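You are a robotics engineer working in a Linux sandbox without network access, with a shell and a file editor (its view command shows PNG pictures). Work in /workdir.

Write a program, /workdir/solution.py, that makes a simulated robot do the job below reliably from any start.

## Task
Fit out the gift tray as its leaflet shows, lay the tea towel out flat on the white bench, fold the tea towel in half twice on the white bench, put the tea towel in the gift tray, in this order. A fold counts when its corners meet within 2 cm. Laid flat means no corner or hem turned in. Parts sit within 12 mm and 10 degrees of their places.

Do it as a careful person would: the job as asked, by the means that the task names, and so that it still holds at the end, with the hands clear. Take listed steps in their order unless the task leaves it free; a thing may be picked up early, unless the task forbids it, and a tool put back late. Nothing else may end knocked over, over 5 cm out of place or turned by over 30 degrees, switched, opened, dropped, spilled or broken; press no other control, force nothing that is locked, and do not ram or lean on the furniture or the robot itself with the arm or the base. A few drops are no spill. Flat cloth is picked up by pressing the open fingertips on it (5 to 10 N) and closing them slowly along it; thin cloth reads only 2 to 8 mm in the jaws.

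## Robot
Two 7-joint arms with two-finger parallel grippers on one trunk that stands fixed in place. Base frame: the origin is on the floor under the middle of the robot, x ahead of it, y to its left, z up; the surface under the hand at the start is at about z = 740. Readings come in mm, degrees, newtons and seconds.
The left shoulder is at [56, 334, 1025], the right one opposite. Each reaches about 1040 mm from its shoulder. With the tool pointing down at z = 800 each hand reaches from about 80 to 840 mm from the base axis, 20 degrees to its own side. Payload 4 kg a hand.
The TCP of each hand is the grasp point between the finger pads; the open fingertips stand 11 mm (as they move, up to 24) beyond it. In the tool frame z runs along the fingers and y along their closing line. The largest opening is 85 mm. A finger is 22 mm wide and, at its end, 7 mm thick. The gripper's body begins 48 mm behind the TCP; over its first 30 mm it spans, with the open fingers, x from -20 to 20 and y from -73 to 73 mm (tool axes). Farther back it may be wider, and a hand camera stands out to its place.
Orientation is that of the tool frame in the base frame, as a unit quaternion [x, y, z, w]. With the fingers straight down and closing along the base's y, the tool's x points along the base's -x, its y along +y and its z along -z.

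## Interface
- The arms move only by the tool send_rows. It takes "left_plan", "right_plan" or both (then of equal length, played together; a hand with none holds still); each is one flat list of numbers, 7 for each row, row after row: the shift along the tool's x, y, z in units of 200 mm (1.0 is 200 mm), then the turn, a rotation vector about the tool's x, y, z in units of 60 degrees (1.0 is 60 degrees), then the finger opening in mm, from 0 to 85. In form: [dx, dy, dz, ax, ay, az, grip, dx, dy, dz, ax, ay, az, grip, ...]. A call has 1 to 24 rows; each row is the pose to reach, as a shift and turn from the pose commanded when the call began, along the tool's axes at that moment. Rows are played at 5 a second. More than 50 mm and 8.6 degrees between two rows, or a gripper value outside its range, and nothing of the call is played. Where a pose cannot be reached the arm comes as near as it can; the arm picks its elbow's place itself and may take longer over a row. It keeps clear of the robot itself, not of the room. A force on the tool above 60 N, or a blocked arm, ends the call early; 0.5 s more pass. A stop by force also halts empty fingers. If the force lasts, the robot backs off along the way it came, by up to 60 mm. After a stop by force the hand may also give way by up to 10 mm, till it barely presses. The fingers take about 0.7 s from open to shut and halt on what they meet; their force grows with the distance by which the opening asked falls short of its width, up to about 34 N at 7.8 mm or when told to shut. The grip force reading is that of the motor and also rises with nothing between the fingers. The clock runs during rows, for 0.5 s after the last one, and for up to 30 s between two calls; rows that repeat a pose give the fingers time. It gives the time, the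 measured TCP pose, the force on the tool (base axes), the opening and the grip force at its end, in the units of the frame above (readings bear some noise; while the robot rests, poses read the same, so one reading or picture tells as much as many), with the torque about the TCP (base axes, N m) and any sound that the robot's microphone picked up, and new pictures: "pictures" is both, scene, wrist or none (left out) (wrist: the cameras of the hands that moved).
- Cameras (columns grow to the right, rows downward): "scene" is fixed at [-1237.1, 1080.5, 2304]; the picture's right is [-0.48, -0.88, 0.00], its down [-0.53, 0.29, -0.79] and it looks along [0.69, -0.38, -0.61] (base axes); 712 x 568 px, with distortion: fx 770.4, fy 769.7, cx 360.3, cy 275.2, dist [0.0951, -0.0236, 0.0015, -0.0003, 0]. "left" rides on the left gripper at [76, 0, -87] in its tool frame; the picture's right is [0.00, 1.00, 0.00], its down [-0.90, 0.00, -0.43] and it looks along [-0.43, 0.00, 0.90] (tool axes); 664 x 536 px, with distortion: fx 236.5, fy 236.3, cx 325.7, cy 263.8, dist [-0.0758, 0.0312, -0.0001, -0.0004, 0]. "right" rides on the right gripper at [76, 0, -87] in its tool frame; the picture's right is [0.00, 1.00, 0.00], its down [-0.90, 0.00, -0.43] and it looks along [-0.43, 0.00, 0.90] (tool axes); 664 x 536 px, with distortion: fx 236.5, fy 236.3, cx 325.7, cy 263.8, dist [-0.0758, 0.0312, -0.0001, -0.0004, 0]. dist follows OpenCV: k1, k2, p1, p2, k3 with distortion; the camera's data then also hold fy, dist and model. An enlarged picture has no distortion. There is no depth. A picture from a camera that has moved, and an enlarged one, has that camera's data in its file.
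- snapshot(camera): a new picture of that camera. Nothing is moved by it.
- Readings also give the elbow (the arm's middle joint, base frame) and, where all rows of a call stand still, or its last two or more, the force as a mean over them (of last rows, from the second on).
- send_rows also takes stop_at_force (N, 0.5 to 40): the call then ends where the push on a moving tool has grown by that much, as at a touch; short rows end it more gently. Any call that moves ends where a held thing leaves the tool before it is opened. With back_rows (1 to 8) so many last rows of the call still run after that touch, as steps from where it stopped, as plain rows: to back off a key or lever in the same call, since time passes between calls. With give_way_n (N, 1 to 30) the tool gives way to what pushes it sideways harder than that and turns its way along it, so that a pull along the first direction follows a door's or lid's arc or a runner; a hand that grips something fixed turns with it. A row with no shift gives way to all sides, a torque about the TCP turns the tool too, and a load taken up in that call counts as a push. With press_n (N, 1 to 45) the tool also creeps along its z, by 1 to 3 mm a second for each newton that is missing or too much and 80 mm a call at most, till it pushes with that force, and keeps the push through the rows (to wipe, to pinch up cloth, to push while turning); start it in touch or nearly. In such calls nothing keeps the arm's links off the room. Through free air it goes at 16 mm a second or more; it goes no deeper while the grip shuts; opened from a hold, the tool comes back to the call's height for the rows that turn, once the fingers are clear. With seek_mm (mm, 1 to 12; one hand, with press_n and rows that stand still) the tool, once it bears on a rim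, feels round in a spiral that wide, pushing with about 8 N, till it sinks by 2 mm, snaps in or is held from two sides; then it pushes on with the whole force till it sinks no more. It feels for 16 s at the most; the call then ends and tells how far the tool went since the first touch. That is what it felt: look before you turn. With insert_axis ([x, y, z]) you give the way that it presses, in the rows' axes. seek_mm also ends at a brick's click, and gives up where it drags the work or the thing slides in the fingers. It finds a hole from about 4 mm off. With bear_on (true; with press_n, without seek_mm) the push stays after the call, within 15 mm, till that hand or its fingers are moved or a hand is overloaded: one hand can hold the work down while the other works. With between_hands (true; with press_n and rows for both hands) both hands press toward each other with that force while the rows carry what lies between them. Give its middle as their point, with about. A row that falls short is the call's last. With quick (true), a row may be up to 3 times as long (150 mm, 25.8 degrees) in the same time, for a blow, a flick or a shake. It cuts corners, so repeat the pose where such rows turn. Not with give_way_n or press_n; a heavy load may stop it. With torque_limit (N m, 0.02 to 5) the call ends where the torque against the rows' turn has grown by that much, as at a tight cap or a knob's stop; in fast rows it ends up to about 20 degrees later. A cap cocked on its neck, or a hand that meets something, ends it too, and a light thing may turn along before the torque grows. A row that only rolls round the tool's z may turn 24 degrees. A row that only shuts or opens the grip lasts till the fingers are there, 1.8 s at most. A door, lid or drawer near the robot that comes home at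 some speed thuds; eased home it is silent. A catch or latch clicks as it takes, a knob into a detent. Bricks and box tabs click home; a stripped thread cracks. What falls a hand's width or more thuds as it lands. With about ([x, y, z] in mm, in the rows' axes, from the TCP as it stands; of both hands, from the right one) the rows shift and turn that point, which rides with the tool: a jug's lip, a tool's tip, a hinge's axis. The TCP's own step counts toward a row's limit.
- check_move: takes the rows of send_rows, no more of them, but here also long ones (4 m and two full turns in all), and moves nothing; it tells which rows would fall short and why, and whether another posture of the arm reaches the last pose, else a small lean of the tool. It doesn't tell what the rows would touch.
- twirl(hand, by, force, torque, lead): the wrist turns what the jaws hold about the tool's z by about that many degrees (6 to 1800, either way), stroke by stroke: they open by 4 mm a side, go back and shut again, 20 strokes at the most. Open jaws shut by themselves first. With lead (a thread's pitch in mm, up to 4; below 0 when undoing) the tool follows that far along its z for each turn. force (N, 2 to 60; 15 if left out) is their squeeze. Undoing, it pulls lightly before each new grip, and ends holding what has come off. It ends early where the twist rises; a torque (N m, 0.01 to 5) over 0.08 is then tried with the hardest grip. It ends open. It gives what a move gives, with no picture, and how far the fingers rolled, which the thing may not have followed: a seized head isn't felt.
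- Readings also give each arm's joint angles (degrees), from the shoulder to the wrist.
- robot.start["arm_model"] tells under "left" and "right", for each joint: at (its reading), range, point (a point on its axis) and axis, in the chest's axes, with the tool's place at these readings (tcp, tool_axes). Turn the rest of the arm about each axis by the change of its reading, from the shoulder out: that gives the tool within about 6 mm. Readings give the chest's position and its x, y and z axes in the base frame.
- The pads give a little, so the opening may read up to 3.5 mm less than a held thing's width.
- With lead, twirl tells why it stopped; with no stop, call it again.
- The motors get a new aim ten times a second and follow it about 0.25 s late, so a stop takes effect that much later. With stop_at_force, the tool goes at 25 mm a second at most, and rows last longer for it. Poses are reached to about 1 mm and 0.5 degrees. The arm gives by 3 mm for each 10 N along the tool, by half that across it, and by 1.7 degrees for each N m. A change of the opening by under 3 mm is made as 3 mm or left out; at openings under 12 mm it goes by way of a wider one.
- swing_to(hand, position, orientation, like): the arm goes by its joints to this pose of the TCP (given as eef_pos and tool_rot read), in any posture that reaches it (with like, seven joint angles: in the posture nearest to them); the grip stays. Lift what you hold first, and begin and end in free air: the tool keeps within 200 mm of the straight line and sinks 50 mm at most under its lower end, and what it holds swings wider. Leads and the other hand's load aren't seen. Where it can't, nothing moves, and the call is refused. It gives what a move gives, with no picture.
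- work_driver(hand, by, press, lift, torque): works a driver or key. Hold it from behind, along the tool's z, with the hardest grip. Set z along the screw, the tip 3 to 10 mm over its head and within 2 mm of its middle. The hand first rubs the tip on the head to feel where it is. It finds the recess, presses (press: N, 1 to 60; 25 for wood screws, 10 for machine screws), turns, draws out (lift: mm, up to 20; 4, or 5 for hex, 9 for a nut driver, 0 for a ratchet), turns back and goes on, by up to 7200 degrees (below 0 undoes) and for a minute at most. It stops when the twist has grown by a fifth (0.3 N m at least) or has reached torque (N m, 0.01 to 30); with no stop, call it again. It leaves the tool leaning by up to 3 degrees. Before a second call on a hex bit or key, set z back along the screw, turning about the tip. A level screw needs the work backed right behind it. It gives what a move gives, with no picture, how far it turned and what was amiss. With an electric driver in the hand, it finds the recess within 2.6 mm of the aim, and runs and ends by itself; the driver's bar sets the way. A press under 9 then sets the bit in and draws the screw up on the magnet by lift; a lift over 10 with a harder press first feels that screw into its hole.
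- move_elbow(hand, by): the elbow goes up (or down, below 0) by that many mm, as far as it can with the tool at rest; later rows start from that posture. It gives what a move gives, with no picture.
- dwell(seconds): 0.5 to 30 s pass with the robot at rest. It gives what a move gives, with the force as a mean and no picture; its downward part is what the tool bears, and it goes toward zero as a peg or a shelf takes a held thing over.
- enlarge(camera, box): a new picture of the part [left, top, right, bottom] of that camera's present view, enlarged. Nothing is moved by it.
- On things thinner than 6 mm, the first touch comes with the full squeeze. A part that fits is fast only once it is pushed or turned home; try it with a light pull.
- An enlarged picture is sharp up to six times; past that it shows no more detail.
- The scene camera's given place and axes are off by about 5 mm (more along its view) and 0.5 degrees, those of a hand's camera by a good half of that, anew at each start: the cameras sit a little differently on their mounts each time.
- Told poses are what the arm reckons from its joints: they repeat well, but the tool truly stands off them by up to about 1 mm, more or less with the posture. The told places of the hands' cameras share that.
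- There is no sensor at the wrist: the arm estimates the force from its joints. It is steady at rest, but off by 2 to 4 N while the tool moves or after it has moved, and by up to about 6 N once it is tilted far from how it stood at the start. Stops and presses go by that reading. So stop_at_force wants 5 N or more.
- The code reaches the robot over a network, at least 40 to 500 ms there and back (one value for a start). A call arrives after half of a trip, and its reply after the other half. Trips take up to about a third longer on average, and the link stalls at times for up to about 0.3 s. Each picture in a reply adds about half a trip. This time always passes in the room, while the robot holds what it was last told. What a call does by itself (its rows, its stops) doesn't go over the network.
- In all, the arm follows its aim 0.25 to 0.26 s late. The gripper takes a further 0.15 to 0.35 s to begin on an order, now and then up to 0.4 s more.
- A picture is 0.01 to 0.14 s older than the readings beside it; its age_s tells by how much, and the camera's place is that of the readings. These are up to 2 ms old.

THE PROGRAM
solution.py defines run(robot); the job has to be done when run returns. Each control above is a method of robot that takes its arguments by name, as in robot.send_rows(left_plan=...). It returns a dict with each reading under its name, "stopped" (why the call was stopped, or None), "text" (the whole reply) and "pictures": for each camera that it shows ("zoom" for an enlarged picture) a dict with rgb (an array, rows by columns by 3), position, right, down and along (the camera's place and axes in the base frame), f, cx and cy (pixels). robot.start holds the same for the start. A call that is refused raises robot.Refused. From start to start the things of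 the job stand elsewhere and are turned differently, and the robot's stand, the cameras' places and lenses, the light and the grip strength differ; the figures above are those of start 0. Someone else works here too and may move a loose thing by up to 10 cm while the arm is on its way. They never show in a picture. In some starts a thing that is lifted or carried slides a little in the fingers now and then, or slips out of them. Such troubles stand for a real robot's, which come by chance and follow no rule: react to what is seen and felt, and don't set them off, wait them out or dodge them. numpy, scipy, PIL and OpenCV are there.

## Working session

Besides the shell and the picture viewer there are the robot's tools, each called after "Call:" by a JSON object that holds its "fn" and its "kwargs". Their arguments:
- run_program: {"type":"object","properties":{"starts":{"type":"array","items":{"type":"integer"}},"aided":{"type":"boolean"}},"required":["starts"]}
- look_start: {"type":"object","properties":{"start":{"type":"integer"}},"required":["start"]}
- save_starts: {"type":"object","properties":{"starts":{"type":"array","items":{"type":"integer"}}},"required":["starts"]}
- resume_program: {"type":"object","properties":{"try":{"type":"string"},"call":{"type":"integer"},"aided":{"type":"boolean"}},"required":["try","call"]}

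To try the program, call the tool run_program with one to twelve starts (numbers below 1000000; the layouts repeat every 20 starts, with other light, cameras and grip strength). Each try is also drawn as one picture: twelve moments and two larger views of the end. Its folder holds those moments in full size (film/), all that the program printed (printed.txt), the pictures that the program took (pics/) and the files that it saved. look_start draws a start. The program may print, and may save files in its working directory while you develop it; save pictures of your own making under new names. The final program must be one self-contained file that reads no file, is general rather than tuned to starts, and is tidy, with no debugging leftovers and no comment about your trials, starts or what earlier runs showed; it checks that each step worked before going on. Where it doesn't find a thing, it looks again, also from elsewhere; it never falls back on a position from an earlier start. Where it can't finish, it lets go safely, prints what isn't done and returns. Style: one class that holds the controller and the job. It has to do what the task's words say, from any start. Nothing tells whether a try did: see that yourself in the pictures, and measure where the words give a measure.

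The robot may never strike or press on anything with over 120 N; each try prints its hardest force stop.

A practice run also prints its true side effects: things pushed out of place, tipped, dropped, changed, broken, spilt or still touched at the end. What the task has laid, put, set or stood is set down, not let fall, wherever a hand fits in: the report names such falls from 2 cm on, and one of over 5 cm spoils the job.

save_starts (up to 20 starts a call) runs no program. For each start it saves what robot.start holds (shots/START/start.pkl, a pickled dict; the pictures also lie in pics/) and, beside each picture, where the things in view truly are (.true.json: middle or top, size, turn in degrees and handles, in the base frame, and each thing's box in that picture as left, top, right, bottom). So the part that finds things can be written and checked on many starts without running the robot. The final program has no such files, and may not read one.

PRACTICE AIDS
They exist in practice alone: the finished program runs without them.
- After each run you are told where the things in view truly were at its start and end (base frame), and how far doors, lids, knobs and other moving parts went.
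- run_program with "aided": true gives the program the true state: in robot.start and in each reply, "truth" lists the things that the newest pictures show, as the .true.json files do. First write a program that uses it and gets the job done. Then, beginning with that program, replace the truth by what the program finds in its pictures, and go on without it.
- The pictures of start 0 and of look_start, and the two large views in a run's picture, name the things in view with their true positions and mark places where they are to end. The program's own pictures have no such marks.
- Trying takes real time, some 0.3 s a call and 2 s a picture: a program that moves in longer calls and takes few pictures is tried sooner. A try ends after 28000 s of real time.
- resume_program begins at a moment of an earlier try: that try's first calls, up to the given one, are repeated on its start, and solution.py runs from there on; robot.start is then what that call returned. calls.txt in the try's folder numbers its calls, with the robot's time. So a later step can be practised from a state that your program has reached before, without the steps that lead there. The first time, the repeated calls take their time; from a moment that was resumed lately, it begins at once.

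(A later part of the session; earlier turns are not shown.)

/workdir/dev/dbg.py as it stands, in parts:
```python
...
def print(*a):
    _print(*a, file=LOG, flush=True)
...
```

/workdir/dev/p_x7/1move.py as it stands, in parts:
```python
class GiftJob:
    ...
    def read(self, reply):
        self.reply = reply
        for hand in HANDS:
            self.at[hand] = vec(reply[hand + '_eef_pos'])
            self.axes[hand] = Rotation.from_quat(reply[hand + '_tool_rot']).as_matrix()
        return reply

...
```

```bash
cd /workdir/runs; for s in 101 102; do echo == $s; grep -E "look|LAY|STROKE|!!|grab|ROOM|FLAT" 058_start$s/log.txt | cut -c1-200; done
```

```text
== 101
#120 t260 lookl [208,196] a-11 []  m3 | 0.26 [[250,308,1],[175,185,1],[396,193,24],[311,339,1]] [144,170,68,222,187,205]
#143   grab L334 w1.4
#158   grab L458 w1.4
#170   grab L465 w1.4
#183 t425 lookr [240,472] a-3 ['383/45']  m8 | 0.54 [[269,212,1],[62,550,100],[265,386,1],[1,63,19]] [408,417,307,279,174,497]
      LAY -1
#199 t466 lookl [236,423] a0 ['347/81', '396/32'] n[139,125] m8 | 0.67 [[96,49,2],[86,441,3],[250,442,1],[247,41,1]] [392,401,151,164,422,431]
#219   grab L437 w2.9
#234   grab L446 w1.4
#246   grab L476 w1.4
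#259 t625 lookr [215,512] a1 ['283/145']  m6 | 0.47 [[84,20,7],[238,370,1],[61,551,66],[254,220,1]] [382,388,262,261,534,150]
      LAY -1
#276 t667 lookl [242,433] a2 ['429/16', '315/113'] n[77,89] m10 | 0.71 [[268,23,1],[219,447,1],[104,419,2],[69,48,2]] [426,372,200,118,428,426]
      LAY 1
#293 t712 lookl [306,430] a0 ['405/23', '424/4'] n[14,8] m15 | 0.95 [[338,53,4],[295,457,1],[26,474,1],[43,56,12]] [406,418,295,269,524,473]
      LAY -1
#310 t758 lookl [306,432] a0 ['379/49', '426/3'] n[1,11] m15 | 0.94 [[335,46,1],[266,427,5],[26,477,5],[34,52,10]] [387,425,301,245,530,440]
      LAY -1
#327 t799 lookl [292,428] a1 ['395/33', '422/6'] n[1,61] m13 | 0.88 [[288,29,1],[265,438,3],[6,454,2],[32,35,10]] [409,419,256,259,510,465]
      LAY -1
#344 t845 lookl [294,441] a0 ['396/32', '424/4'] n[2,43] m13 | 0.89 [[301,32,1],[273,439,2],[16,473,9],[29,55,14]] [407,418,273,259,525,455]
      LAY -1
#361 t891 lookl [297,436] a1 ['410/18', '408/20'] n[22,5] m11 | 0.92 [[312,43,1],[251,451,2],[-4,451,5],[5,49,9]] [412,402,307,255,516,471]
      LAY 1
#379 t938 lookl [308,432] a1 ['420/11', '421/7'] n[10,1] m15 | 0.97 [[342,60,1],[285,472,3],[17,469,5],[31,49,10]] [415,420,311,268,522,493]
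#399   grab L453 w1.4
#411   grab L469 w2.2
#424 t1051 lookr [237,495] a0 ['138/290', '315/113']  m8 | 0.53 [[75,37,23],[219,394,1],[60,554,34],[276,186,1]] [385,427,251,227,517,215]
      LAY -1
#455 t1130 lookl [216,418] a-3 ['416/12', '346/82'] n[123,126] m9 | 0.68 [[61,9,8],[59,366,14],[233,424,1],[210,-1,1]] [357,425,149,183,449,397]
      LAY 1
#472 t1176 lookl [310,429] a1 ['417/11', '418/10'] n[-8,13] m15 | 0.99 [[34,27,7],[52,442,17],[341,456,1],[322,51,1]] [415,405,289,289,527,475]
      LAY -1
#489 t1221 lookl [277,438] a3 ['420/11', '330/98'] n[48,25] m10 | 0.81 [[29,26,8],[65,454,16],[274,475,1],[295,68,1]] [429,407,269,210,511,449]
      LAY 1
#507 t1269 lookl [308,431] a0 ['423/13', '429/0'] n[2,2] m15 | 0.96 [[23,31,5],[36,459,17],[338,458,1],[319,51,1]] [428,407,296,302,530,496]
      LAY -1
#529 t1325 lookl [282,431] a-2 ['421/12', '389/39'] n[29,16] m10 | 0.84 [[6,73,10],[25,452,14],[307,455,1],[283,47,1]] [379,408,278,282,486,480]
      LAY 1
#547 t1372 lookl [306,435] a-2 ['407/21', '426/2'] n[-3,5] m15 | 0.96 [[26,49,3],[46,475,15],[356,452,1],[319,59,1]] [426,394,293,311,520,497]
      LAY -1
#564 t1418 lookl [273,430] a0 ['415/13', '413/15'] n[56,22] m10 | 0.83 [[17,35,2],[41,446,15],[298,460,1],[290,56,1]] [411,404,273,257,509,462]
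#584   grab L458 w1.4
#596   grab L483 w2.5
#607 t1529 lookr [235,503] a-3 ['405/23']  m8 | 0.56 [[67,541,54],[257,211,14],[19,31,13],[266,354,11]] [382,406,276,298,513,143]
      LAY -1
#625 t1574 lookl [238,420] a0 ['426/6', '234/194']  m9 | 0.67 [[63,425,2],[89,52,19],[252,20,4],[264,440,11]] [374,420,201,166,446,425]
      LAY 1
#646 t1634 lookl [307,420] a2 ['386/42', '423/5'] n[20,6] m15 | 0.93 [[30,459,4],[46,33,1],[345,57,6],[309,444,11]] [426,388,279,300,510,488]
      LAY -1
#668 t1696 lookl [275,423] a-2 ['259/169', '411/17']  m13 | 0.82 [[40,472,2],[26,53,1],[215,81,1],[268,433,12]] [419,356,231,191,428,450]
      LAY -1
#689 t1756 lookl [273,414] a-4 ['327/101', '280/148'] n[45,40] m13 | 0.79 [[32,434,7],[18,61,1],[219,54,1],[273,418,11]] [373,368,241,201,423,438]
#706   grab L424 w3.6
#721   grab L467 w2.2
#734 t1867 lookr [229,494] a-3 ['397/31']  m8 | 0.56 [[48,38,20],[274,354,1],[62,549,63],[248,203,1]] [388,397,259,294,512,153]
      LAY -1
#750 t1908 lookl [230,427] a-7 ['414/14', '330/98'] n[73,151] m9 | 0.67 [[205,-1,12],[276,407,1],[143,404,3],[79,40,6]] [414,369,132,133,409,416]
      LAY 1
#767 t1956 lookl [311,423] a1 ['410/18', '414/14'] n[16,2] m15 | 0.96 [[350,61,6],[335,473,1],[40,482,7],[48,67,12]] [412,415,302,295,522,497]
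      STROKE smooth l[317,461]+[9,15] r[328,75]+[3,-13]
#774 t1973 lookl [309,428] a0 ['427/1', '415/13'] n[8,2] m15 | 0.98 [[352,52,5],[343,478,1],[42,482,7],[48,67,12]] [426,415,304,301,530,506]
      STROKE smooth l[62,465]+[-9,9] r[58,73]+[-2,-10]
#781 t1990 lookl [309,440] a-0 ['424/4', '423/5'] n[8,-2] m15 | 0.98 [[338,42,5],[337,465,1],[31,473,6],[29,46,8]] [423,427,309,306,529,520]
FLAT t1990 foot [ 21.  344.1] 0.98
#810 t2055 lookl [310,444] a-0 ['426/4', '426/3'] n[7,-4] m15 | 0.98 [[338,41,5],[337,465,1],[28,473,5],[28,44,9]] [424,429,310,309,531,522]
#825 t2099 lookl [317,216] a-0 ['214/214', '213/215']  m7 | 0.52 [[334,327,1],[326,313,3],[18,320,9],[19,330,1]] [16,12,315,308,316,307]
== 102
#116 t215 lookl [239,215] a4 []  m5 | 0.27 [[178,328,1],[101,200,1],[331,219,1],[222,362,1]] [149,179,55,230,187,202]
#136   grab L342 w1.6
#148   grab L475 w1.6
#160 t319 lookr [212,510] a-3 ['118/310', '306/122']  m7 | 0.51 [[215,176,1],[59,557,65],[247,396,1],[48,48,1]] [416,400,210,255,222,513]
      LAY -1
#185 t382 lookl [247,431] a-2 ['429/1', '375/53'] n[80,74] m10 | 0.78 [[247,34,1],[269,464,5],[76,460,3],[58,46,15]] [430,414,189,193,459,468]
      LAY 1
#204 t433 lookl [308,430] a1 ['360/68', '423/5'] n[7,3] m15 | 0.98 [[340,43,2],[332,460,1],[23,456,1],[30,25,3]] [417,431,310,309,520,529]
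      LAY -1
#221 t473 lookl [281,430] a4 ['400/28', '343/85'] n[83,6] m11 | 0.84 [[342,51,1],[268,460,1],[48,449,1],[66,39,2]] [415,410,276,220,494,466]
      LAY 1
#238 t516 lookl [306,425] a-1 ['403/25', '412/16'] n[14,19] m15 | 0.94 [[339,51,2],[328,448,1],[28,467,1],[43,46,1]] [397,421,296,300,519,492]
      LAY -1
#255 t560 lookl [294,429] a0 ['419/9', '422/6'] n[1,73] m14 | 0.88 [[279,16,1],[325,436,9],[17,449,1],[33,22,1]] [422,427,246,308,506,506]
      LAY -1
#277 t618 lookl [290,421] a2 ['404/24', '411/17'] n[66,27] m14 | 0.84 [[317,43,1],[260,451,11],[20,445,5],[33,21,3]] [412,424,284,240,499,486]
      LAY -1
#294 t661 lookl [276,426] a4 ['424/4', '327/101'] n[49,16] m10 | 0.82 [[307,36,1],[274,459,11],[10,459,3],[46,43,1]] [424,417,261,264,516,474]
#314   grab L450 w1.6
#332   grab L445 w1.6
#344   grab L485 w2.4
#355 t805 lookr [214,534] a-1 ['391/37']  m8 | 0.54 [[60,19,19],[267,339,1],[59,549,50],[271,207,4]] [381,404,283,299,530,132]
      LAY -1
#383 t877 lookl [268,440] a5 ['367/61', '409/19'] n[166,18] m9 | 0.73 [[48,57,2],[127,450,10],[262,505,19],[298,106,4]] [400,400,254,146,496,384]
      LAY -1
#400 t921 lookl [255,438] a0 ['426/2', '418/10'] n[85,40] m10 | 0.79 [[49,33,4],[85,441,12],[277,471,1],[279,42,2]] [409,429,230,194,493,443]
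      LAY 1
#417 t965 lookl [300,423] a-2 ['393/35', '415/13'] n[11,13] m15 | 0.93 [[34,57,7],[49,468,1],[328,460,1],[334,46,2]] [411,414,300,279,498,509]
      LAY -1
#434 t1009 lookl [270,431] a-0 ['408/20', '396/32'] n[30,71] m10 | 0.8 [[37,37,6],[31,437,1],[311,462,2],[283,47,2]] [400,415,246,281,505,464]
      LAY 1
#451 t1054 lookl [304,422] a-1 ['398/30', '415/13'] n[-2,26] m14 | 0.93 [[36,49,11],[35,465,1],[347,456,1],[324,57,3]] [416,399,288,312,512,499]
      LAY -1
#468 t1098 lookl [294,421] a-0 ['397/31', '426/4'] n[32,45] m13 | 0.86 [[33,31,3],[37,458,1],[311,459,1],[297,41,2]] [427,418,264,274,510,491]
      LAY -1
#485 t1140 lookl [298,413] a-3 ['395/33', '417/11'] n[30,40] m13 | 0.87 [[29,40,4],[43,464,1],[321,449,1],[303,36,4]] [424,413,274,278,502,500]
#505   grab L444 w1.6
#517   grab L478 w1.6
#528 t1246 lookr [253,526] a-3 ['150/278', '343/85']  m8 | 0.55 [[294,198,1],[66,551,45],[198,370,1],[29,33,13]] [422,377,312,228,196,520]
      LAY -1
#555 t1312 lookl [248,425] a10 ['390/38', '259/169']  m9 | 0.7 [[283,96,1],[205,474,3],[24,456,6],[50,52,4]] [385,404,237,181,443,449]
#575   grab L443 w1.6
#590   grab L452 w1.6
#612   grab L471 w1.9
#625 t1475 lookr [237,512] a-3 ['314/114']  m8 | 0.51 [[274,362,7],[65,58,1],[232,215,11],[59,552,62]] [368,382,292,229,152,497]
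      LAY -1
#653 t1542 lookl [231,430] a-5 ['417/11', '393/35'] n[140,114] m10 | 0.71 [[85,445,3],[66,65,18],[202,22,12],[219,447,1]] [380,425,134,142,438,411]
      LAY 1
#670 t1585 lookl [310,416] a0 ['411/17', '373/55'] n[14,-5] m15 | 0.94 [[42,466,6],[25,41,10],[337,36,3],[301,427,1]] [425,392,261,312,521,474]
      LAY 1
#687 t1628 lookl [309,429] a0 ['408/20', '427/7'] n[22,2] m15 | 0.97 [[25,466,7],[25,40,10],[335,42,3],[306,465,1]] [426,423,281,310,525,509]
      STROKE smooth l[299,444]+[2,18] r[316,57]+[3,-13]
#694 t1644 lookl [309,435] a0 ['429/2', '427/7'] n[7,-1] m15 | 0.98 [[24,466,7],[25,40,10],[338,42,3],[323,471,7]] [426,429,299,313,527,523]
FLAT t1644 foot [ -3.  381.7] 0.98
#714 t1682 lookl [309,433] a1 ['429/3', '427/8'] n[7,-1] m15 | 0.98 [[24,466,7],[25,40,9],[338,42,3],[323,471,7]] [426,429,299,313,527,523]
      STROKE bring_in_reach l[311,210]+[0,-34] r[75,208]+[0,-34]
#722 t1703 lookl [309,426] a0 ['421/7', '415/13'] n[4,1] m15 | 0.96 [[24,437,7],[24,23,9],[335,16,3],[327,441,1]] [414,425,303,311,523,516]
#737 t1744 lookl [312,214] a-1 ['213/215', '211/217']  m8 | 0.52 [[16,327,10],[19,328,1],[331,322,1],[319,320,3]] [9,12,303,312,315,300]
#755 t1788 lookl [224,165] a0 ['223/205']  m3 | 0.26 [[298,272,12],[290,279,1],[302,273,2],[300,261,1]] [15,12,15,13,10,20]
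#773 t1830 lookl [220,123] a2 ['114/314', '211/217']  m2 | 0.19 [[302,258,16],[283,295,4],[291,294,4],[288,291,1]] [43,5,38,8,39,7]
#791 t1880 lookl [225,123] a0 ['122/306', '191/237']  m2 | 0.18 [[309,195,13],[281,244,6],[293,242,6],[286,243,1]] [56,8,54,12,50,7]
#791 t1880 !! worn
#798 t1890 lookl [225,123] a0 ['122/306', '191/237']  m2 | 0.18 [[309,195,13],[281,244,6],[293,242,6],[286,243,1]] [56,8,54,12,50,7]
#827   grab L185 w1.6
#839   grab L486 w2.9
```

```bash
cd /workdir; cat dev/t71.py; python3 dev/t71.py 058 057 056 2>&1 | tail -30; sed -n 1,1p /dev/null; grep -A4 -B2 "LAY 1" runs/058_start101/log.txt | head -40 | cut -c1-200
```

```text
import re,glob,sys,json,numpy as np
from collections import Counter
rows=[]
for r in sys.argv[1].split(','):
  for f in sorted(glob.glob('runs/%s_start*/log.txt'%r)):
    L=open(f).read().split('\n'); prev=''
    for i,l in enumerate(L):
        if ' look' in l: prev=l
        if 'LAY' in l:
            way=int(l.split()[1]); st=re.search(r'-> (\d+)',L[i+1]); nx=next((x for x in L[i+1:i+8] if ' lookl' in x or '!!' in x),'')
            m=re.search(r'\| ([\d.]+) (\[\[.*\]\]) (\[.*\])',nx)
            kind='first' if 'lookr' in prev else 'again'
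            if m:
                p=json.loads(m[3]); e=max(433-p[0],433-p[1],313-p[2],313-p[3])
                rows.append((kind,way,int(st[1]) if st else 0,float(m[1]),e))
            else: rows.append((kind,way,int(st[1]) if st else 0,0,999))
for kind,way in (('first',-1),('again',-1),('again',1)):
    R=sorted(r[2:] for r in rows if r[:2]==(kind,way)); print(kind,way,len(R)); print(' '.join('%d:%d/%d'%(a,b*100,c) for a,b,c in R))
first -1 47
284:74/132 291:55/139 308:36/243 322:77/142 325:61/146 328:76/126 331:80/116 332:68/160 333:71/179 333:73/150 335:83/110 336:76/126 336:83/106 341:77/142 343:46/216 343:78/124 344:72/139 346:60/205 347:66/204 348:65/171 348:67/162 348:68/191 348:69/158 348:77/125 349:69/118 351:59/196 351:64/160 352:70/140 353:70/185 353:71/195 355:65/197 356:67/181 357:56/178 357:75/154 359:82/101 360:67/147 360:79/118 361:75/130 361:82/93 368:82/106 370:75/133 375:64/161 379:70/132 387:79/133 397:73/167 401:68/164 419:0/999
again -1 34
0:0/999 0:0/999 316:80/67 320:82/52 320:88/67 320:89/60 321:82/61 324:88/44 325:79/112 327:79/119 328:98/19 330:84/93 330:94/46 331:86/49 332:81/103 332:94/60 332:96/10 332:97/19 333:95/50 333:95/61 334:84/73 335:82/122 335:90/34 335:92/58 335:94/68 336:77/75 336:87/39 336:88/53 336:88/57 337:84/54 337:98/11 339:89/54 339:92/34 345:83/56
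again 1 49
0:0/999 288:95/55 303:95/45 314:90/72 314:94/36 314:99/28 315:99/12 318:96/29 318:97/19 319:89/74 321:98/19 322:93/45 323:97/20 324:97/15 327:96/21 329:91/48 330:93/34 330:94/52 330:98/8 331:95/36 331:95/46 331:97/15 331:97/32 331:99/10 332:97/9 333:97/13 333:97/16 334:92/48 335:96/32 335:97/8 335:98/4 335:98/4 336:95/44 336:99/5 336:100/5 337:97/45 337:98/10 338:93/34 340:95/13 341:98/10 344:91/39 346:99/33 347:96/39 348:96/26 350:97/30 351:99/6 352:96/23 352:99/13 366:98/16
#276 t667 lookl [242,433] a2 ['429/16', '315/113'] n[77,89] m10 | 0.71 [[268,23,1],[219,447,1],[104,419,2],[69,48,2]] [426,372,200,118,428,426]
#280   pinch l [228,411] y183 l0 z-1 w4.0>3.6 r [245,70] y182 l1 z-1 w2.9>2.9
      LAY 1
      stretch 335 -> 336
#293 t712 lookl [306,430] a0 ['405/23', '424/4'] n[14,8] m15 | 0.95 [[338,53,4],[295,457,1],[26,474,1],[43,56,12]] [406,418,295,269,524,473]
#297   pinch l [46,432] y183 l16 z2 w3.2>3.6 r [49,92] y184 l1 z-0 w4.0>3.6
      LAY -1
--
#361 t891 lookl [297,436] a1 ['410/18', '408/20'] n[22,5] m11 | 0.92 [[312,43,1],[251,451,2],[-4,451,5],[5,49,9]] [412,402,307,255,516,471]
#365   pinch l [282,418] y204 l0 z-1 w2.5>2.5 r [290,83] y185 l0 z-1 w2.9>2.9
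      LAY 1
      stretch 328 -> 337
#379 t938 lookl [308,432] a1 ['420/11', '421/7'] n[10,1] m15 | 0.97 [[342,60,1],[285,472,3],[17,469,5],[31,49,10]] [415,420,311,268,522,493]
#383   pinch l [36,432] y184 l17 z2 w2.5>2.5
#396 t987  low l z1495 err [2,4,2] [-43,-50,-467]
--
#455 t1130 lookl [216,418] a-3 ['416/12', '346/82'] n[123,126] m9 | 0.68 [[61,9,8],[59,366,14],[233,424,1],[210,-1,1]] [357,425,149,183,449,397]
#459   pinch l [209,383] y172 l0 z-1 w2.9>2.9 r [192,65] y178 l0 z-1 w2.9>2.9
      LAY 1
      stretch 313 -> 314
#472 t1176 lookl [310,429] a1 ['417/11', '418/10'] n[-8,13] m15 | 0.99 [[34,27,7],[52,442,17],[341,456,1],[322,51,1]] [415,405,289,289,527,475]
#476   pinch l [44,407] y185 l17 z3 w2.5>2.5 r [50,71] y180 l0 z-1 w3.2>2.9
      LAY -1
--
#489 t1221 lookl [277,438] a3 ['420/11', '330/98'] n[48,25] m10 | 0.81 [[29,26,8],[65,454,16],[274,475,1],[295,68,1]] [429,407,269,210,511,449]
#493   pinch l [254,435] y179 l0 z-1 w2.9>2.9 r [289,92] y183 l0 z-1 w3.2>2.9
      LAY 1
      stretch 339 -> 348
#507 t1269 lookl [308,431] a0 ['423/13', '429/0'] n[2,2] m15 | 0.96 [[23,31,5],[36,459,17],[338,458,1],[319,51,1]] [428,407,296,302,530,496]
   #511 stopped: in row 6 (right hand): the held thing left the tool
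#512   pinch l [38,420] y172 l20 z2 w3.2>2.9 r [40,71] y180 l0 z-1 w0.0>0.0
--
#529 t1325 lookl [282,431] a-2 ['421/12', '389/39'] n[29,16] m10 | 0.84 [[6,73,10],[25,452,14],[307,455,1],[283,47,1]] [379,408,278,282,486,480]
#533   pinch l [282,417] y170 l0 z-1 w2.5>2.5 r [279,72] y180 l0 z-1 w2.9>2.9
      LAY 1
      stretch 338 -> 347
#547 t1372 lookl [306,435] a-2 ['407/21', '426/2'] n[-3,5] m15 | 0.96 [[26,49,3],[46,475,15],[356,452,1],[319,59,1]] [426,394,293,311,520,497]
#551   pinch l [56,438] y178 l14 z1 w2.9>2.9 r [45,90] y177 l0 z-1 w2.2>1.1
      LAY -1
--
```

```bash
cd /workdir; for d in dev/p043 dev/p048 dev/p049 dev/p051 dev/p_x4 dev/p_x5 dev/p_x6 dev/p_x7; do echo $d $(grep -A9 "def set_down" $d/*.py | md5sum); done; cat > dev/t73.py <<'EOF'
import re,glob,sys,json,numpy as np
rows=[]
def look(l):
    m=re.search(r'\| ([\d.]+) (\[\[.*\]\]) (\[.*\])',l); return (float(m[1]),np.array(json.loads(m[2]))) if m else None
for r in sys.argv[1].split(','):
  for f in sorted(glob.glob('runs/%s_start*/log.txt'%r)):
    L=open(f).read().split('\n'); prev=''; pin={}; foot=''
    for i,l in enumerate(L):
        if ' lookl' in l: prev=l; pin={}
        if ' pinch ' in l:
            for m in re.finditer(r'([lr]) \[(-?\d+),(-?\d+)\] y(\d+) l(\d+) z(-?\d+) w([\d.]+)>([\d.]+)',l): pin[m[1]]=[float(x) for x in m.groups()[1:]]
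        if 'LAY 1' in l and len(pin)==2:
            nx=next((x for x in L[i+1:i+8] if ' lookl' in x or '!!' in x),''); a,b=look(prev),look(nx)
            if not a or not b: continue
            st=re.search(r'-> (\d+)',L[i+1])
            out=[]
            for h in 'lr':
                p=pin[h]; k=np.argmin(np.linalg.norm(a[1][:,:2]-p[:2]-np.array([18,38*(1 if h=='l' else -1)]),axis=1)); 
                k2=3-k  # along short hem
                d=b[1][k]-b[1][k2]; kk=k^1
                out.append('%s in[%3d,%3d] y%3d l%2d w%.1f -> short %3d x%3d z%2d nz%2d'%(h,a[1][k,0]-p[0],abs(a[1][k,1]-p[1]),p[2],p[3],p[6],313-np.linalg.norm(d[:2]),b[1][k,0],b[1][k,2],b[1][k2,2]))
                rows.append((h,a[1][k,0]-p[0],abs(a[1][k,1]-p[1]),p[6],313-np.linalg.norm(d[:2])))
            print(f[5:17].replace('_start',' ').split('/')[0].ljust(8),st[1] if st else '',*out,'long',int(433-np.linalg.norm(b[1][k,:2]-b[1][kk,:2])),re.search(r"\['.*'\]|\[\]",nx)[0],sep=' | ')
for h in 'lr':
    R=np.array([r[1:] for r in rows if r[0]==h]); print(h,len(R),'ok',(R[:,3]<15).mean())
EOF
python3 dev/t73.py 055,056,057,058
```

```text
dev/p043 d41d8cd98f00b204e9800998ecf8427e -
dev/p048 d41d8cd98f00b204e9800998ecf8427e -
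dev/p049 d41d8cd98f00b204e9800998ecf8427e -
dev/p051 d41d8cd98f00b204e9800998ecf8427e -
dev/p_x4 d41d8cd98f00b204e9800998ecf8427e -
dev/p_x5 3bf063a62f8a43f4f3c3e8db4ba99f60 -
dev/p_x6 9b78d78b3aa31e23165e77579ebb9d34 -
dev/p_x7 2a9b1f879e83bba291b514fb100ff47a -
056 60   | 337 | l in[ 14, 45] y189 l 0 w2.4 -> short   6 x334 z 4 nz 8 | r in[ 27, 41] y188 l 0 w2.4 -> short   1 x337 z 9 nz 4 | long | 8 | ['418/10', '426/2']
056 60   | 316 | l in[ 18, 40] y176 l 0 w2.8 -> short   5 x325 z 1 nz 1 | r in[-15, 63] y179 l 0 w2.0 -> short  61 x277 z 1 nz 1 | long | 25 | ['360/68', '424/4']
056 60   | 346 | l in[ 16, 42] y180 l 0 w2.8 -> short   4 x325 z 2 nz 3 | r in[ -7, 30] y185 l 0 w2.8 -> short  36 x296 z 1 nz 1 | long | 26 | ['402/26', '421/7']
056 61   | 331 | l in[ 25, 42] y172 l 0 w3.3 -> short   2 x342 z 9 nz 1 | r in[  1, 46] y155 l 0 w2.7 -> short   1 x336 z 1 nz 6 | long | 14 | ['415/13', '432/4']
056 61   | 351 | l in[ 21, 35] y175 l 0 w2.7 -> short  20 x315 z 1 nz11 | r in[ 16, 42] y170 l12 w2.1 -> short   7 x332 z 1 nz 1 | long | 9 | ['414/14', '433/1']
056 65   | 347 | l in[ 15, 40] y182 l 0 w2.5 -> short   0 x334 z 1 nz 5 | r in[ 21, 44] y180 l 0 w2.5 -> short   1 x348 z 1 nz 1 | long | 6 | ['423/5', '427/1']
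056 68   | 334 | l in[ 18, 42] y178 l 0 w2.4 -> short  -2 x344 z 1 nz 1 | r in[  5, 46] y158 l 0 w2.7 -> short   7 x338 z 3 nz 1 | long | 9 | ['420/8', '424/4']
056 70   | 337 | l in[ 16, 45] y182 l 0 w3.2 -> short  14 x328 z 6 nz 3 | r in[ 21, 43] y184 l 7 w2.9 -> short   1 x331 z 1 nz 3 | long | 15 | ['412/16', '423/5']
056 70   | 316 | l in[ 14, 65] y184 l 0 w2.9 -> short   0 x338 z 1 nz 7 | r in[  8, 45] y169 l 0 w3.2 -> short  12 x330 z 1 nz 1 | long | 9 | ['417/11', '411/17']
056 71   | 313 | l in[ 23, 41] y174 l 0 w3.2 -> short   3 x345 z 1 nz 8 | r in[ 20, 71] y181 l 0 w2.3 -> short   0 x348 z 1 nz 1 | long | 5 | ['421/7', '420/8']
056 71   | 356 | l in[ 20, 39] y173 l 0 w2.3 -> short  31 x339 z 4 nz 1 | r in[ 12, 41] y171 l 0 w2.9 -> short  -3 x343 z 3 nz 2 | long | 7 | ['423/5', '419/9']
056 71   | 333 | l in[ 15, 44] y184 l 0 w3.2 -> short   0 x335 z 6 nz 1 | r in[ 23, 44] y181 l 5 w2.3 -> short   0 x340 z 3 nz 3 | long | 26 | ['405/23', '426/2']
056 72   | 339 | l in[ 16, 43] y183 l 0 w2.0 -> short  -1 x334 z 2 nz 1 | r in[  1, 40] y188 l 1 w3.2 -> short  34 x323 z 1 nz 3 | long | 37 | ['402/26', '427/2']
056 72   | 332 | l in[ 20, 43] y178 l 0 w2.9 -> short   6 x336 z14 nz 1 | r in[-16, 36] y180 l 0 w2.0 -> short  42 x301 z 1 nz 1 | long | 33 | ['409/19', '424/4']
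056 72   | 335 | l in[  1, 36] y186 l 0 w2.3 -> short  11 x319 z13 nz 1 | r in[ 24, 42] y184 l 7 w3.6 -> short   3 x333 z 1 nz 1 | long | 13 | ['424/7', '427/3']
056 73   | 314 | l in[ 15, 45] y182 l 0 w1.9 -> short   0 x337 z 1 nz 1 | r in[ 18, 68] y180 l 0 w2.9 -> short  14 x361 z 1 nz 1 | long | 26 | ['404/24', '404/24']
056 73   | 322 | l in[ 14, 51] y185 l 0 w2.4 -> short   1 x334 z 1 nz 1 | r in[ 27, 45] y188 l 1 w2.9 -> short   4 x347 z 1 nz 1 | long | 19 | ['408/20', '426/4']
056 75   | 320 | l in[-28, 43] y188 l 0 w2.9 -> short  37 x271 z 1 nz 1 | r in[ 19, 40] y179 l 0 w3.2 -> short   2 x299 z11 nz 2 | long | 25 | ['406/22', '427/15']
056 76   | 303 | l in[ 23, 43] y177 l 0 w3.6 -> short  -1 x322 z 2 nz 1 | r in[ 18, 71] y177 l 1 w2.8 -> short   0 x326 z 1 nz 1 | long | 10 | ['421/7', '423/5']
056 78   | 320 | l in[  5, 46] y203 l 0 w3.3 -> short  38 x313 z 6 nz 1 | r in[ 21, 45] y179 l 0 w2.4 -> short   0 x338 z 1 nz 1 | long | 5 | ['416/12', '430/8']
056 78   | 335 | l in[ 15, 49] y188 l 0 w3.3 -> short  35 x304 z 5 nz 1 | r in[ 26, 43] y185 l 0 w2.4 -> short  -5 x341 z 1 nz 2 | long | 8 | ['390/38', '423/5']
057 41   | 333 | l in[ 23, 45] y176 l 0 w6.5 -> short   0 x343 z 6 nz 7 | r in[ 15, 48] y177 l 1 w2.5 -> short  24 x343 z 2 nz12 | long | 5 | ['424/4', '423/5']
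057 41   | 335 | l in[ 21, 44] y177 l 0 w2.5 -> short   0 x346 z 2 nz 7 | r in[ 20, 45] y183 l 9 w3.2 -> short  11 x336 z 1 nz11 | long | 8 | ['424/4', '432/5']
057 41   | 332 | l in[  6, 47] y198 l 0 w3.2 -> short  12 x329 z 4 nz 6 | r in[ 18, 47] y183 l 0 w2.5 -> short  14 x333 z 6 nz13 | long | 1 | ['427/1', '420/8']
057 45   | 303 | l in[ 21, 49] y175 l 1 w2.5 -> short   4 x337 z14 nz 1 | r in[ 18, 72] y181 l 1 w2.5 -> short  -1 x334 z 1 nz 4 | long | 4 | ['420/8', '424/4']
057 45   | 338 | l in[ 17, 39] y176 l 0 w10.5 -> short   4 x329 z 1 nz 1 | r in[ 18, 40] y180 l 0 w2.8 -> short   2 x347 z 1 nz 2 | long | 46 | ['384/44', '425/3']
057 46   | 319 | l in[ 23, 48] y173 l 0 w3.5 -> short   2 x335 z 1 nz 1 | r in[ -3, 52] y149 l 7 w4.1 -> short  24 x310 z 1 nz 1 | long | 9 | ['416/12', '421/7']
057 46   | 335 | l in[ 21, 46] y177 l 0 w2.7 -> short   1 x334 z 4 nz 1 | r in[ 13, 48] y174 l 6 w2.4 -> short  21 x312 z 1 nz 3 | long | 2 | ['423/5', '420/8']
057 46   | 313 | l in[ 10, 47] y192 l 0 w2.4 -> short  26 x324 z 4 nz 9 | r in[ 22, 59] y184 l 0 w2.4 -> short   1 x342 z 1 nz 1 | long | 22 | ['405/23', '417/11']
057 46   | 337 | l in[ 11, 45] y188 l 0 w2.7 -> short  15 x335 z 1 nz 7 | r in[ 19, 41] y183 l 0 w2.4 -> short  -2 x342 z 1 nz 1 | long | 60 | ['396/32', '412/16']
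057 46   | 319 | l in[  0, 50] y182 l 0 w2.7 -> short  55 x296 z 8 nz 4 | r in[ 25, 40] y189 l 0 w2.7 -> short   7 x335 z 1 nz 3 | long | 45 | ['382/46', '412/16']
057 49   | 346 | l in[ 22, 38] y169 l 0 w3.0 -> short   9 x354 z 5 nz15 | r in[ 11, 39] y173 l 0 w3.0 -> short   3 x337 z 1 nz 5 | long | 9 | ['426/2', '427/4']
057 51   | 340 | l in[ 23, 43] y176 l 0 w1.9 -> short   6 x327 z 3 nz 8 | r in[ 14, 61] y176 l 0 w2.2 -> short   0 x352 z 1 nz 1 | long | 9 | ['419/9', '425/3']
057 51   | 336 | l in[ 19, 45] y182 l 0 w2.2 -> short   1 x337 z 1 nz 1 | r in[ 20, 47] y179 l 0 w3.0 -> short   4 x334 z 1 nz12 | long | 23 | ['409/19', '426/3']
057 54   | 343 | l in[ 16, 41] y186 l 0 w2.7 -> short  -1 x351 z 3 nz 1 | r in[ 22, 42] y186 l 0 w2.4 -> short  -1 x340 z 7 nz 6 | long | 20 | ['412/16', '432/3']
057 54   | 320 | l in[ 22, 42] y179 l 0 w3.1 -> short   9 x337 z 3 nz 1 | r in[ -9, 48] y145 l 1 w4.1 -> short  14 x331 z 2 nz13 | long | 3 | ['426/2', '423/5']
057 59   | 334 | l in[ 13, 50] y185 l 0 w2.9 -> short   5 x328 z 1 nz 1 | r in[ 21, 46] y182 l 0 w2.9 -> short  -1 x337 z 2 nz 1 | long | 0 | ['430/1', '427/4']
057 59   | 346 | l in[  0, 27] y195 l 0 w1.9 -> short  12 x316 z 1 nz11 | r in[ 14, 38] y178 l 0 w1.7 -> short   2 x352 z 1 nz 3 | long | 23 | ['425/6', '424/4']
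057 76   | 335 | l in[ 26, 43] y174 l 0 w2.8 -> short   3 x323 z 1 nz 1 | r in[ 23, 48] y178 l 1 w3.6 -> short  -4 x330 z 1 nz 1 | long | 26 | ['408/20', '427/1']
058 100  | 351 | l in[ 18, 43] y179 l 0 w2.6 -> short   5 x324 z 1 nz 1 | r in[ 16, 42] y179 l 0 w2.3 -> short  -4 x344 z 2 nz 1 | long | 1 | ['422/6', '426/3']
058 100  | 315 | l in[ 18, 44] y181 l 0 w2.6 -> short  11 x333 z 1 nz 1 | r in[ 17, 65] y183 l 0 w2.3 -> short   0 x335 z 1 nz 1 | long | 7 | ['417/11', '427/5']
058 100  | 335 | l in[ 14, 45] y186 l 0 w2.6 -> short  -1 x342 z 1 nz 3 | r in[ 21, 45] y194 l 1 w2.6 -> short   1 x340 z 1 nz 1 | long | 0 | ['432/1', '418/10']
058 101  | 336 | l in[ -9, 36] y183 l 0 w3.6 -> short  43 x295 z 1 nz 1 | r in[ 23, 47] y182 l 1 w2.9 -> short  17 x338 z 4 nz12 | long | 26 | ['405/23', '424/4']
058 101  | 337 | l in[-31, 33] y204 l 0 w2.5 -> short  44 x285 z 3 nz 5 | r in[ 22, 40] y185 l 0 w2.9 -> short   1 x342 z 1 nz10 | long | 17 | ['420/11', '421/7']
058 101  | 314 | l in[ 24, 41] y172 l 0 w2.9 -> short  23 x341 z 1 nz17 | r in[ 18, 66] y178 l 0 w2.9 -> short  24 x322 z 1 nz 7 | long | 27 | ['417/11', '418/10']
058 101  | 348 | l in[ 20, 40] y179 l 0 w2.9 -> short  10 x338 z 1 nz17 | r in[  6, 24] y183 l 0 w2.9 -> short  16 x319 z 1 nz 5 | long | 25 | ['423/13', '429/0']
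058 101  | 347 | l in[ 25, 38] y170 l 0 w2.5 -> short   2 x356 z 1 nz15 | r in[  4, 25] y180 l 0 w2.9 -> short  19 x319 z 1 nz 3 | long | 38 | ['407/21', '426/2']
058 101  | 322 | l in[ 11, 41] y180 l 1 w2.9 -> short  33 x309 z11 nz 4 | r in[ 13, 50] y171 l 1 w6.1 -> short  13 x345 z 6 nz 1 | long | 44 | ['386/42', '423/5']
058 101  | 327 | l in[ 24, 30] y169 l 0 w2.9 -> short  17 x335 z 1 nz 7 | r in[  8, 49] y174 l28 w3.2 -> short  10 x350 z 6 nz12 | long | 20 | ['410/18', '414/14']
058 102  | 366 | l in[ 21, 37] y176 l 0 w2.9 -> short   3 x332 z 1 nz 1 | r in[ 17, 40] y175 l 0 w1.6 -> short   2 x340 z 2 nz 3 | long | 15 | ['360/68', '423/5']
058 102  | 314 | l in[-17, 54] y190 l 0 w2.9 -> short  12 x328 z 1 nz 1 | r in[ 20, 39] y187 l 0 w2.4 -> short  16 x339 z 2 nz 1 | long | 35 | ['403/25', '412/16']
058 102  | 338 | l in[ 20, 43] y179 l 0 w10.3 -> short  33 x328 z 1 nz 1 | r in[ 19, 44] y180 l 0 w2.9 -> short  12 x334 z 2 nz 7 | long | 18 | ['393/35', '415/13']
058 102  | 330 | l in[ 26, 40] y170 l 0 w3.1 -> short   0 x347 z 1 nz 1 | r in[  7, 43] y165 l 0 w2.4 -> short  24 x324 z 3 nz11 | long | 33 | ['398/30', '415/13']
058 102  | 330 | l in[  7, 50] y197 l 0 w2.4 -> short  51 x301 z 1 nz 6 | r in[ 14, 43] y172 l 0 w2.4 -> short   0 x337 z 3 nz10 | long | 40 | ['411/17', '373/55']
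058 102  | 331 | l in[-19, 20] y197 l 2 w2.4 -> short  31 x306 z 1 nz 7 | r in[ 20, 37] y183 l 0 w2.4 -> short   2 x335 z 3 nz10 | long | 9 | ['408/20', '427/7']
058 103  | 314 | l in[ 22, 38] y176 l 0 w2.3 -> short  -1 x351 z 1 nz 1 | r in[ 19, 64] y178 l 0 w1.3 -> short  71 x273 z 1 nz 6 | long | 52 | ['349/79', '394/34']
058 103  | 332 | l in[ 20, 43] y181 l 0 w3.6 -> short  -3 x347 z 1 nz 1 | r in[ 24, 36] y183 l 0 w3.3 -> short   4 x341 z 1 nz 6 | long | 8 | ['421/7', '418/10']
058 103  | 303 | l in[ 22, 46] y177 l 0 w4.0 -> short  44 x305 z 7 nz 1 | r in[ 11, 70] y174 l 0 w2.6 -> short   1 x335 z 7 nz 6 | long | 11 | ['410/18', '421/7']
058 105  | 336 | l in[ 19, 45] y184 l 0 w2.5 -> short   3 x334 z 1 nz 4 | r in[ 26, 48] y185 l 1 w2.8 -> short  -2 x344 z 2 nz 2 | long | 1 | ['426/2', '424/4']
058 105  | 321 | l in[ 19, 40] y179 l 0 w2.5 -> short  18 x320 z 1 nz 5 | r in[ 22, 64] y181 l 0 w2.5 -> short  -3 x344 z 5 nz 1 | long | 2 | ['419/9', '423/5']
058 105  | 335 | l in[ 16, 47] y183 l 0 w3.1 -> short   0 x338 z 1 nz 7 | r in[ 21, 43] y180 l 0 w2.5 -> short   0 x338 z 5 nz 1 | long | 1 | ['429/1', '427/1']
058 108  | 330 | l in[ 16, 57] y182 l 0 w2.6 -> short  -3 x337 z 1 nz 1 | r in[ 19, 40] y180 l 0 w2.6 -> short   2 x330 z 1 nz 5 | long | 4 | ['423/5', '423/5']
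058 108  | 331 | l in[ -5, 42] y211 l 0 w2.3 -> short  35 x304 z 1 nz 3 | r in[ 11, 30] y182 l 0 w2.3 -> short  12 x346 z 1 nz 3 | long | 9 | ['411/17', '411/17']
058 108  | 331 | l in[ -5, 44] y218 l 5 w2.3 -> short  45 x294 z 1 nz 4 | r in[ 17, 43] y176 l10 w2.3 -> short   3 x349 z 1 nz 4 | long | 11 | ['407/21', '418/10']
058 108  | 334 | l in[  7, 41] y193 l 0 w2.3 -> short   2 x333 z 4 nz 1 | r in[ 26, 41] y188 l 0 w3.6 -> short  47 x327 z11 nz 2 | long | 23 | ['403/25', '421/7']
058 109  | 341 | l in[ 26, 40] y169 l 0 w2.4 -> short   1 x333 z 3 nz14 | r in[ 11, 48] y170 l 0 w2.8 -> short   2 x338 z 2 nz 1 | long | 6 | ['427/4', '418/10']
058 109  | 335 | l in[ 16, 46] y182 l 0 w8.0 -> short  31 x312 z 1 nz 6 | r in[ 18, 44] y179 l 0 w2.4 -> short   7 x339 z 1 nz 1 | long | 16 | ['385/43', '417/11']
058 109  | 335 | l in[ 21, 41] y174 l 0 w2.8 -> short   2 x342 z 1 nz 8 | r in[ 13, 47] y168 l 0 w3.2 -> short   7 x343 z 1 nz 1 | long | 3 | ['426/2', '421/7']
058 109  | 333 | l in[ 23, 37] y175 l 0 w2.8 -> short   8 x338 z 7 nz 9 | r in[ 22, 44] y188 l 0 w3.2 -> short  -1 x348 z 7 nz 1 | long | 15 | ['412/16', '420/8']
058 111  | 318 | l in[ 22, 44] y174 l 0 w2.6 -> short   0 x338 z 3 nz 1 | r in[ 20, 63] y183 l 0 w2.6 -> short  18 x328 z 1 nz 1 | long | 0 | ['427/2', '417/11']
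058 113  | 329 | l in[ -1, 63] y195 l 0 w3.5 -> short  45 x280 z 2 nz 1 | r in[ -1, 41] y182 l 0 w2.7 -> short  45 x289 z 1 nz 1 | long | 47 | ['372/56', '418/10']
058 113  | 288 | l in[ 14, 45] y179 l 0 w2.3 -> short   8 x329 z 8 nz17 | r in[ 19, 71] y177 l 1 w2.3 -> short   2 x333 z 1 nz 1 | long | 54 | ['403/25', '423/5']
058 113  | 319 | l in[ -3, 40] y202 l 0 w2.7 -> short  73 x304 z 5 nz17 | r in[ 19, 60] y180 l 0 w2.7 -> short   0 x355 z 1 nz 1 | long | 11 | ['409/19', '354/74']
058 113  | 344 | l in[-17, 39] y233 l 0 w2.7 -> short  38 x311 z 3 nz18 | r in[ 23, 41] y186 l 0 w2.7 -> short   0 x344 z 1 nz 1 | long | 13 | ['413/15', '427/1']
058 115  | 323 | l in[ 26, 39] y169 l 0 w2.0 -> short  11 x306 z 1 nz 1 | r in[ 27, 48] y191 l 7 w2.8 -> short   3 x330 z13 nz 7 | long | 19 | ['409/19', '432/7']
058 115  | 331 | l in[ 13, 47] y184 l 0 w2.4 -> short   5 x314 z 1 nz 1 | r in[ 15, 42] y176 l 8 w2.0 -> short   8 x317 z 3 nz 1 | long | 9 | ['418/10', '423/9']
058 115  | 337 | l in[ 13, 42] y187 l 1 w2.8 -> short   6 x315 z 1 nz 1 | r in[ 17, 43] y183 l20 w4.0 -> short   5 x323 z 1 nz 1 | long | 9 | ['417/11', '427/8']
058 115  | 340 | l in[ 23, 41] y173 l 0 w2.8 -> short   6 x321 z 1 nz 3 | r in[ 16, 46] y177 l 0 w2.0 -> short   5 x327 z 2 nz 1 | long | 12 | ['417/11', '423/5']
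058 116  | 336 | l in[ 12, 50] y185 l 0 w3.2 -> short   3 x315 z 4 nz 1 | r in[ 20, 46] y186 l 0 w2.7 -> short  -3 x319 z 2 nz 6 | long | 4 | ['426/2', '424/4']
058 116  | 324 | l in[  9, 42] y187 l 1 w2.4 -> short  14 x304 z 5 nz 1 | r in[ 29, 49] y193 l 1 w3.2 -> short   7 x330 z 5 nz 3 | long | 5 | ['424/4', '427/6']
058 116  | 333 | l in[  9, 46] y189 l 5 w1.9 -> short   7 x303 z 5 nz 1 | r in[ 18, 44] y186 l14 w1.9 -> short   9 x320 z 8 nz 4 | long | 12 | ['416/12', '431/4']
058 116  | 352 | l in[ 18, 41] y180 l 0 w2.4 -> short   8 x317 z 1 nz11 | r in[ 10, 35] y180 l 0 w2.7 -> short   2 x310 z 1 nz 8 | long | 22 | ['409/19', '423/5']
058 118  | 318 | l in[ 17, 45] y182 l 0 w2.8 -> short   3 x332 z 1 nz 1 | r in[ 19, 69] y179 l 0 w2.8 -> short   0 x339 z 1 nz 4 | long | 28 | ['400/28', '424/4']
058 118  | 350 | l in[ 16, 41] y184 l 0 w2.4 -> short  29 x306 z 1 nz 1 | r in[ 26, 37] y185 l 0 w2.4 -> short  -1 x343 z 6 nz 1 | long | 6 | ['415/13', '415/13']
058 118  | 346 | l in[  6, 45] y199 l 0 w2.4 -> short  32 x308 z 1 nz 1 | r in[ 23, 38] y183 l 0 w2.4 -> short   3 x338 z 5 nz 1 | long | 4 | ['416/12', '426/5']
058 118  | 352 | l in[ 14, 46] y186 l 0 w2.4 -> short  12 x327 z 1 nz 3 | r in[ 22, 38] y185 l 0 w2.4 -> short  -1 x338 z 3 nz 1 | long | 0 | ['429/2', '423/5']
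058 118  | 331 | l in[ 19, 49] y178 l 0 w2.0 -> short   2 x344 z 9 nz10 | r in[ 17, 47] y173 l 1 w2.4 -> short   1 x342 z 1 nz 8 | long | 8 | ['420/8', '423/5']
l 87 ok 0.7011494252873564
r 87 ok 0.8045977011494253
```

```bash
cd /workdir; cat dev/t48.py; for s in 108 118 113; do grep -E "lookl|LAY|pinch" runs/058_start$s/log.txt | cut -c1-170 | sed -n 1,75p | grep -B2 -A1 "LAY 1"; done
```

```text
import sys
from caps import *
ims=[];lab=[]
for spec in sys.argv[1].split(','):
    run,calls=spec.split(':'); calls=[int(c) for c in calls.split('+')]
    for d in caps(run+'/cap*look*'):
        if d['call'] not in calls: continue
        q=pic_of(d); j=d['job']; c=np.array(d['truth']['tea towel']['own_corners'])
        for k,p in enumerate(c):
            P=raster(p[:2],60,0.5); im=ortho(q,P,743).copy()
            u=project(q,p); V=project(q,lift(P,743.)); i=np.unravel_index(np.argmin(np.linalg.norm(V-u,axis=-1)),P.shape[:2])
            cv2.circle(im,(int(i[1]),int(i[0])),4,(255,0,0),1)
            ims.append(im[::-1,::-1]); lab.append(name(d).split('/')[0][3:]+' #%d c%d z%d'%(d['call'],k,p[2]-740))
sheet(ims,8,220,labels=lab)
#362 t923 lookl [246,438] a0 ['433/1', '415/13'] n[102,88] m10 | 0.79 [[67,57,7],[70,472,16],[249,490,9],[252,58,1]] [415,432,185,180,469,452]
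#366   pinch l [233,433] y182 l0 z-1 w2.6>2.6 r [233,98] y180 l0 z-1 w2.6>2.6
      LAY 1
#379 t971 lookl [311,432] a-0 ['423/5', '423/5'] n[-2,1] m15 | 0.98 [[20,34,5],[21,459,1],[337,468,1],[330,40,1]] [425,428,310,316,537,520]
--
#595 t1521 lookl [272,408] a6 ['412/16', '345/83'] n[105,18] m11 | 0.77 [[73,440,6],[73,45,1],[301,71,1],[241,474,1]] [395,407,171,229,433,460]
#599   pinch l [246,432] y211 l0 z-0 w2.3>2.3 r [290,101] y182 l0 z-1 w2.6>2.3
      LAY 1
#612 t1569 lookl [305,431] a2 ['411/17', '411/17'] n[34,8] m15 | 0.95 [[27,449,3],[46,30,3],[346,37,1],[304,458,1]] [419,423,277,300,521,499]
#616   pinch l [309,414] y218 l5 z0 w2.6>2.3 r [329,80] y176 l10 z1 w2.3>2.3
      LAY 1
#629 t1619 lookl [307,432] a1 ['407/21', '418/10'] n[40,1] m15 | 0.95 [[27,465,4],[40,42,4],[349,50,1],[294,468,1]] [423,421,267,309,525,495]
--
#722   pinch l [169,433] y193 l0 z-1 w3.3>2.3 r [234,88] y188 l0 z-1 w1.7>0.0
#726   pinch r [231,96] y188 l0 z-2 w3.6>3.6
      LAY 1
#739 t1939 lookl [308,417] a1 ['403/25', '421/7'] n[1,49] m15 | 0.92 [[327,41,11],[333,450,4],[23,452,1],[62,23,2]] [409,430,265,310,511,505]
#195 t411 lookl [261,427] a-1 ['429/0', '351/77'] n[56,65] m10 | 0.8 [[62,443,3],[83,51,12],[274,2,2],[280,438,5]] [392,436,218,197,489,434]
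#199   pinch l [263,393] y182 l0 z-2 w2.8>2.8 r [255,71] y179 l0 z-1 w2.8>2.8
      LAY 1
#212 t453 lookl [312,433] a0 ['400/28', '424/4'] n[4,2] m15 | 0.96 [[23,448,1],[27,18,4],[339,43,1],[332,447,1]] [430,404,309,313,513,526]
--
#243 t525 lookl [314,428] a4 ['424/4', '379/49'] n[4,-1] m15 | 0.98 [[5,423,1],[40,10,1],[343,23,5],[313,447,1]] [414,425,308,303,523,515]
#247   pinch l [297,406] y184 l0 z-2 w2.4>2.4 r [317,60] y185 l0 z-1 w2.8>2.4
      LAY 1
#261 t568 lookl [313,432] a2 ['415/13', '415/13'] n[22,-1] m15 | 0.97 [[23,457,1],[29,34,1],[343,34,6],[306,459,1]] [423,426,283,314,530,507]
--
#278 t609 lookl [297,432] a0 ['421/7', '384/44'] n[56,12] m15 | 0.89 [[35,447,1],[66,41,1],[334,31,5],[288,457,1]] [407,428,253,268,512,471]
#282   pinch l [282,412] y199 l0 z-2 w2.4>2.4 r [311,69] y183 l0 z-1 w2.4>2.4
      LAY 1
#296 t652 lookl [312,432] a-0 ['416/12', '426/5'] n[26,-7] m15 | 0.99 [[28,463,1],[29,43,1],[338,31,5],[308,458,1]] [420,428,280,309,531,500]
--
#390 t870 lookl [246,430] a2 ['429/0', '403/25'] n[97,96] m8 | 0.75 [[62,446,1],[99,52,10],[278,27,1],[245,459,1]] [395,433,183,180,471,432]
#394   pinch l [231,413] y186 l0 z-2 w2.4>2.4 r [256,65] y185 l0 z-1 w2.4>2.4
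      LAY 1
#408 t913 lookl [311,431] a-0 ['429/2', '423/5'] n[16,-7] m15 | 0.99 [[27,459,3],[24,38,1],[338,25,3],[327,458,1]] [421,433,300,314,533,517]
--
#762 t1701 lookl [260,423] a0 ['420/8', '394/34'] n[67,91] m9 | 0.77 [[92,47,5],[86,423,6],[291,445,7],[279,20,1]] [376,425,188,206,444,446]
#766   pinch l [272,396] y178 l0 z-2 w2.0>2.0 r [262,67] y173 l1 z-1 w3.2>2.4
      LAY 1
#780 t1739 lookl [310,435] a0 ['420/8', '423/5'] n[1,-2] m15 | 0.97 [[31,22,8],[34,440,10],[344,443,9],[342,19,1]] [418,424,311,310,524,521]
#204 t452 lookl [264,423] a1 ['429/16', '308/120'] n[86,39] m10 | 0.76 [[272,51,1],[250,478,10],[63,463,7],[22,76,13]] [427,389,251,187,462,462]
#208   pinch l [251,415] y195 l0 z-1 w3.9>3.5 r [273,92] y182 l0 z0 w2.7>2.7
      LAY 1
#221 t497 lookl [299,423] a1 ['372/56', '418/10'] n[20,17] m14 | 0.91 [[289,64,1],[280,449,2],[13,467,1],[22,46,1]] [385,421,267,267,488,478]
--
#369 t867 lookl [240,415] a-2 ['405/23', '272/156']  m10 | 0.72 [[267,3,1],[279,410,16],[105,400,3],[67,24,14]] [407,378,201,174,428,440]
#373   pinch l [265,365] y179 l0 z-1 w2.3>2.3 r [248,74] y177 l1 z0 w2.3>2.3
      LAY 1
#386 t907 lookl [311,427] a0 ['403/25', '423/5'] n[4,0] m15 | 0.95 [[333,63,1],[329,441,8],[25,435,17],[27,10,1]] [378,425,310,304,483,526]
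--
#589   pinch l [240,390] y202 l0 z-1 w8.2>2.7 r [241,67] y180 l0 z-0 w0.0>0.0
#593   pinch r [239,67] y180 l0 z-0 w2.7>2.7
      LAY 1
#606 t1439 lookl [301,414] a2 ['409/19', '354/74'] n[35,1] m15 | 0.89 [[355,34,1],[304,452,5],[65,438,17],[42,30,1]] [421,408,313,239,497,496]
#610   pinch l [321,413] y233 l0 z-1 w2.7>2.7 r [332,75] y186 l0 z0 w3.1>2.7
      LAY 1
#624 t1486 lookl [297,435] a0 ['413/15', '427/1'] n[31,2] m15 | 0.91 [[344,26,1],[311,444,3],[37,443,18],[32,21,1]] [419,422,312,274,518,506]
```

```bash
cd /workdir/dev; python3 t48.py 058_start108:595+612+629,058_start118:212+261+278+296,058_start113:221+606+624,058_start101:276+293+361+379
```

```text
(no output)
```

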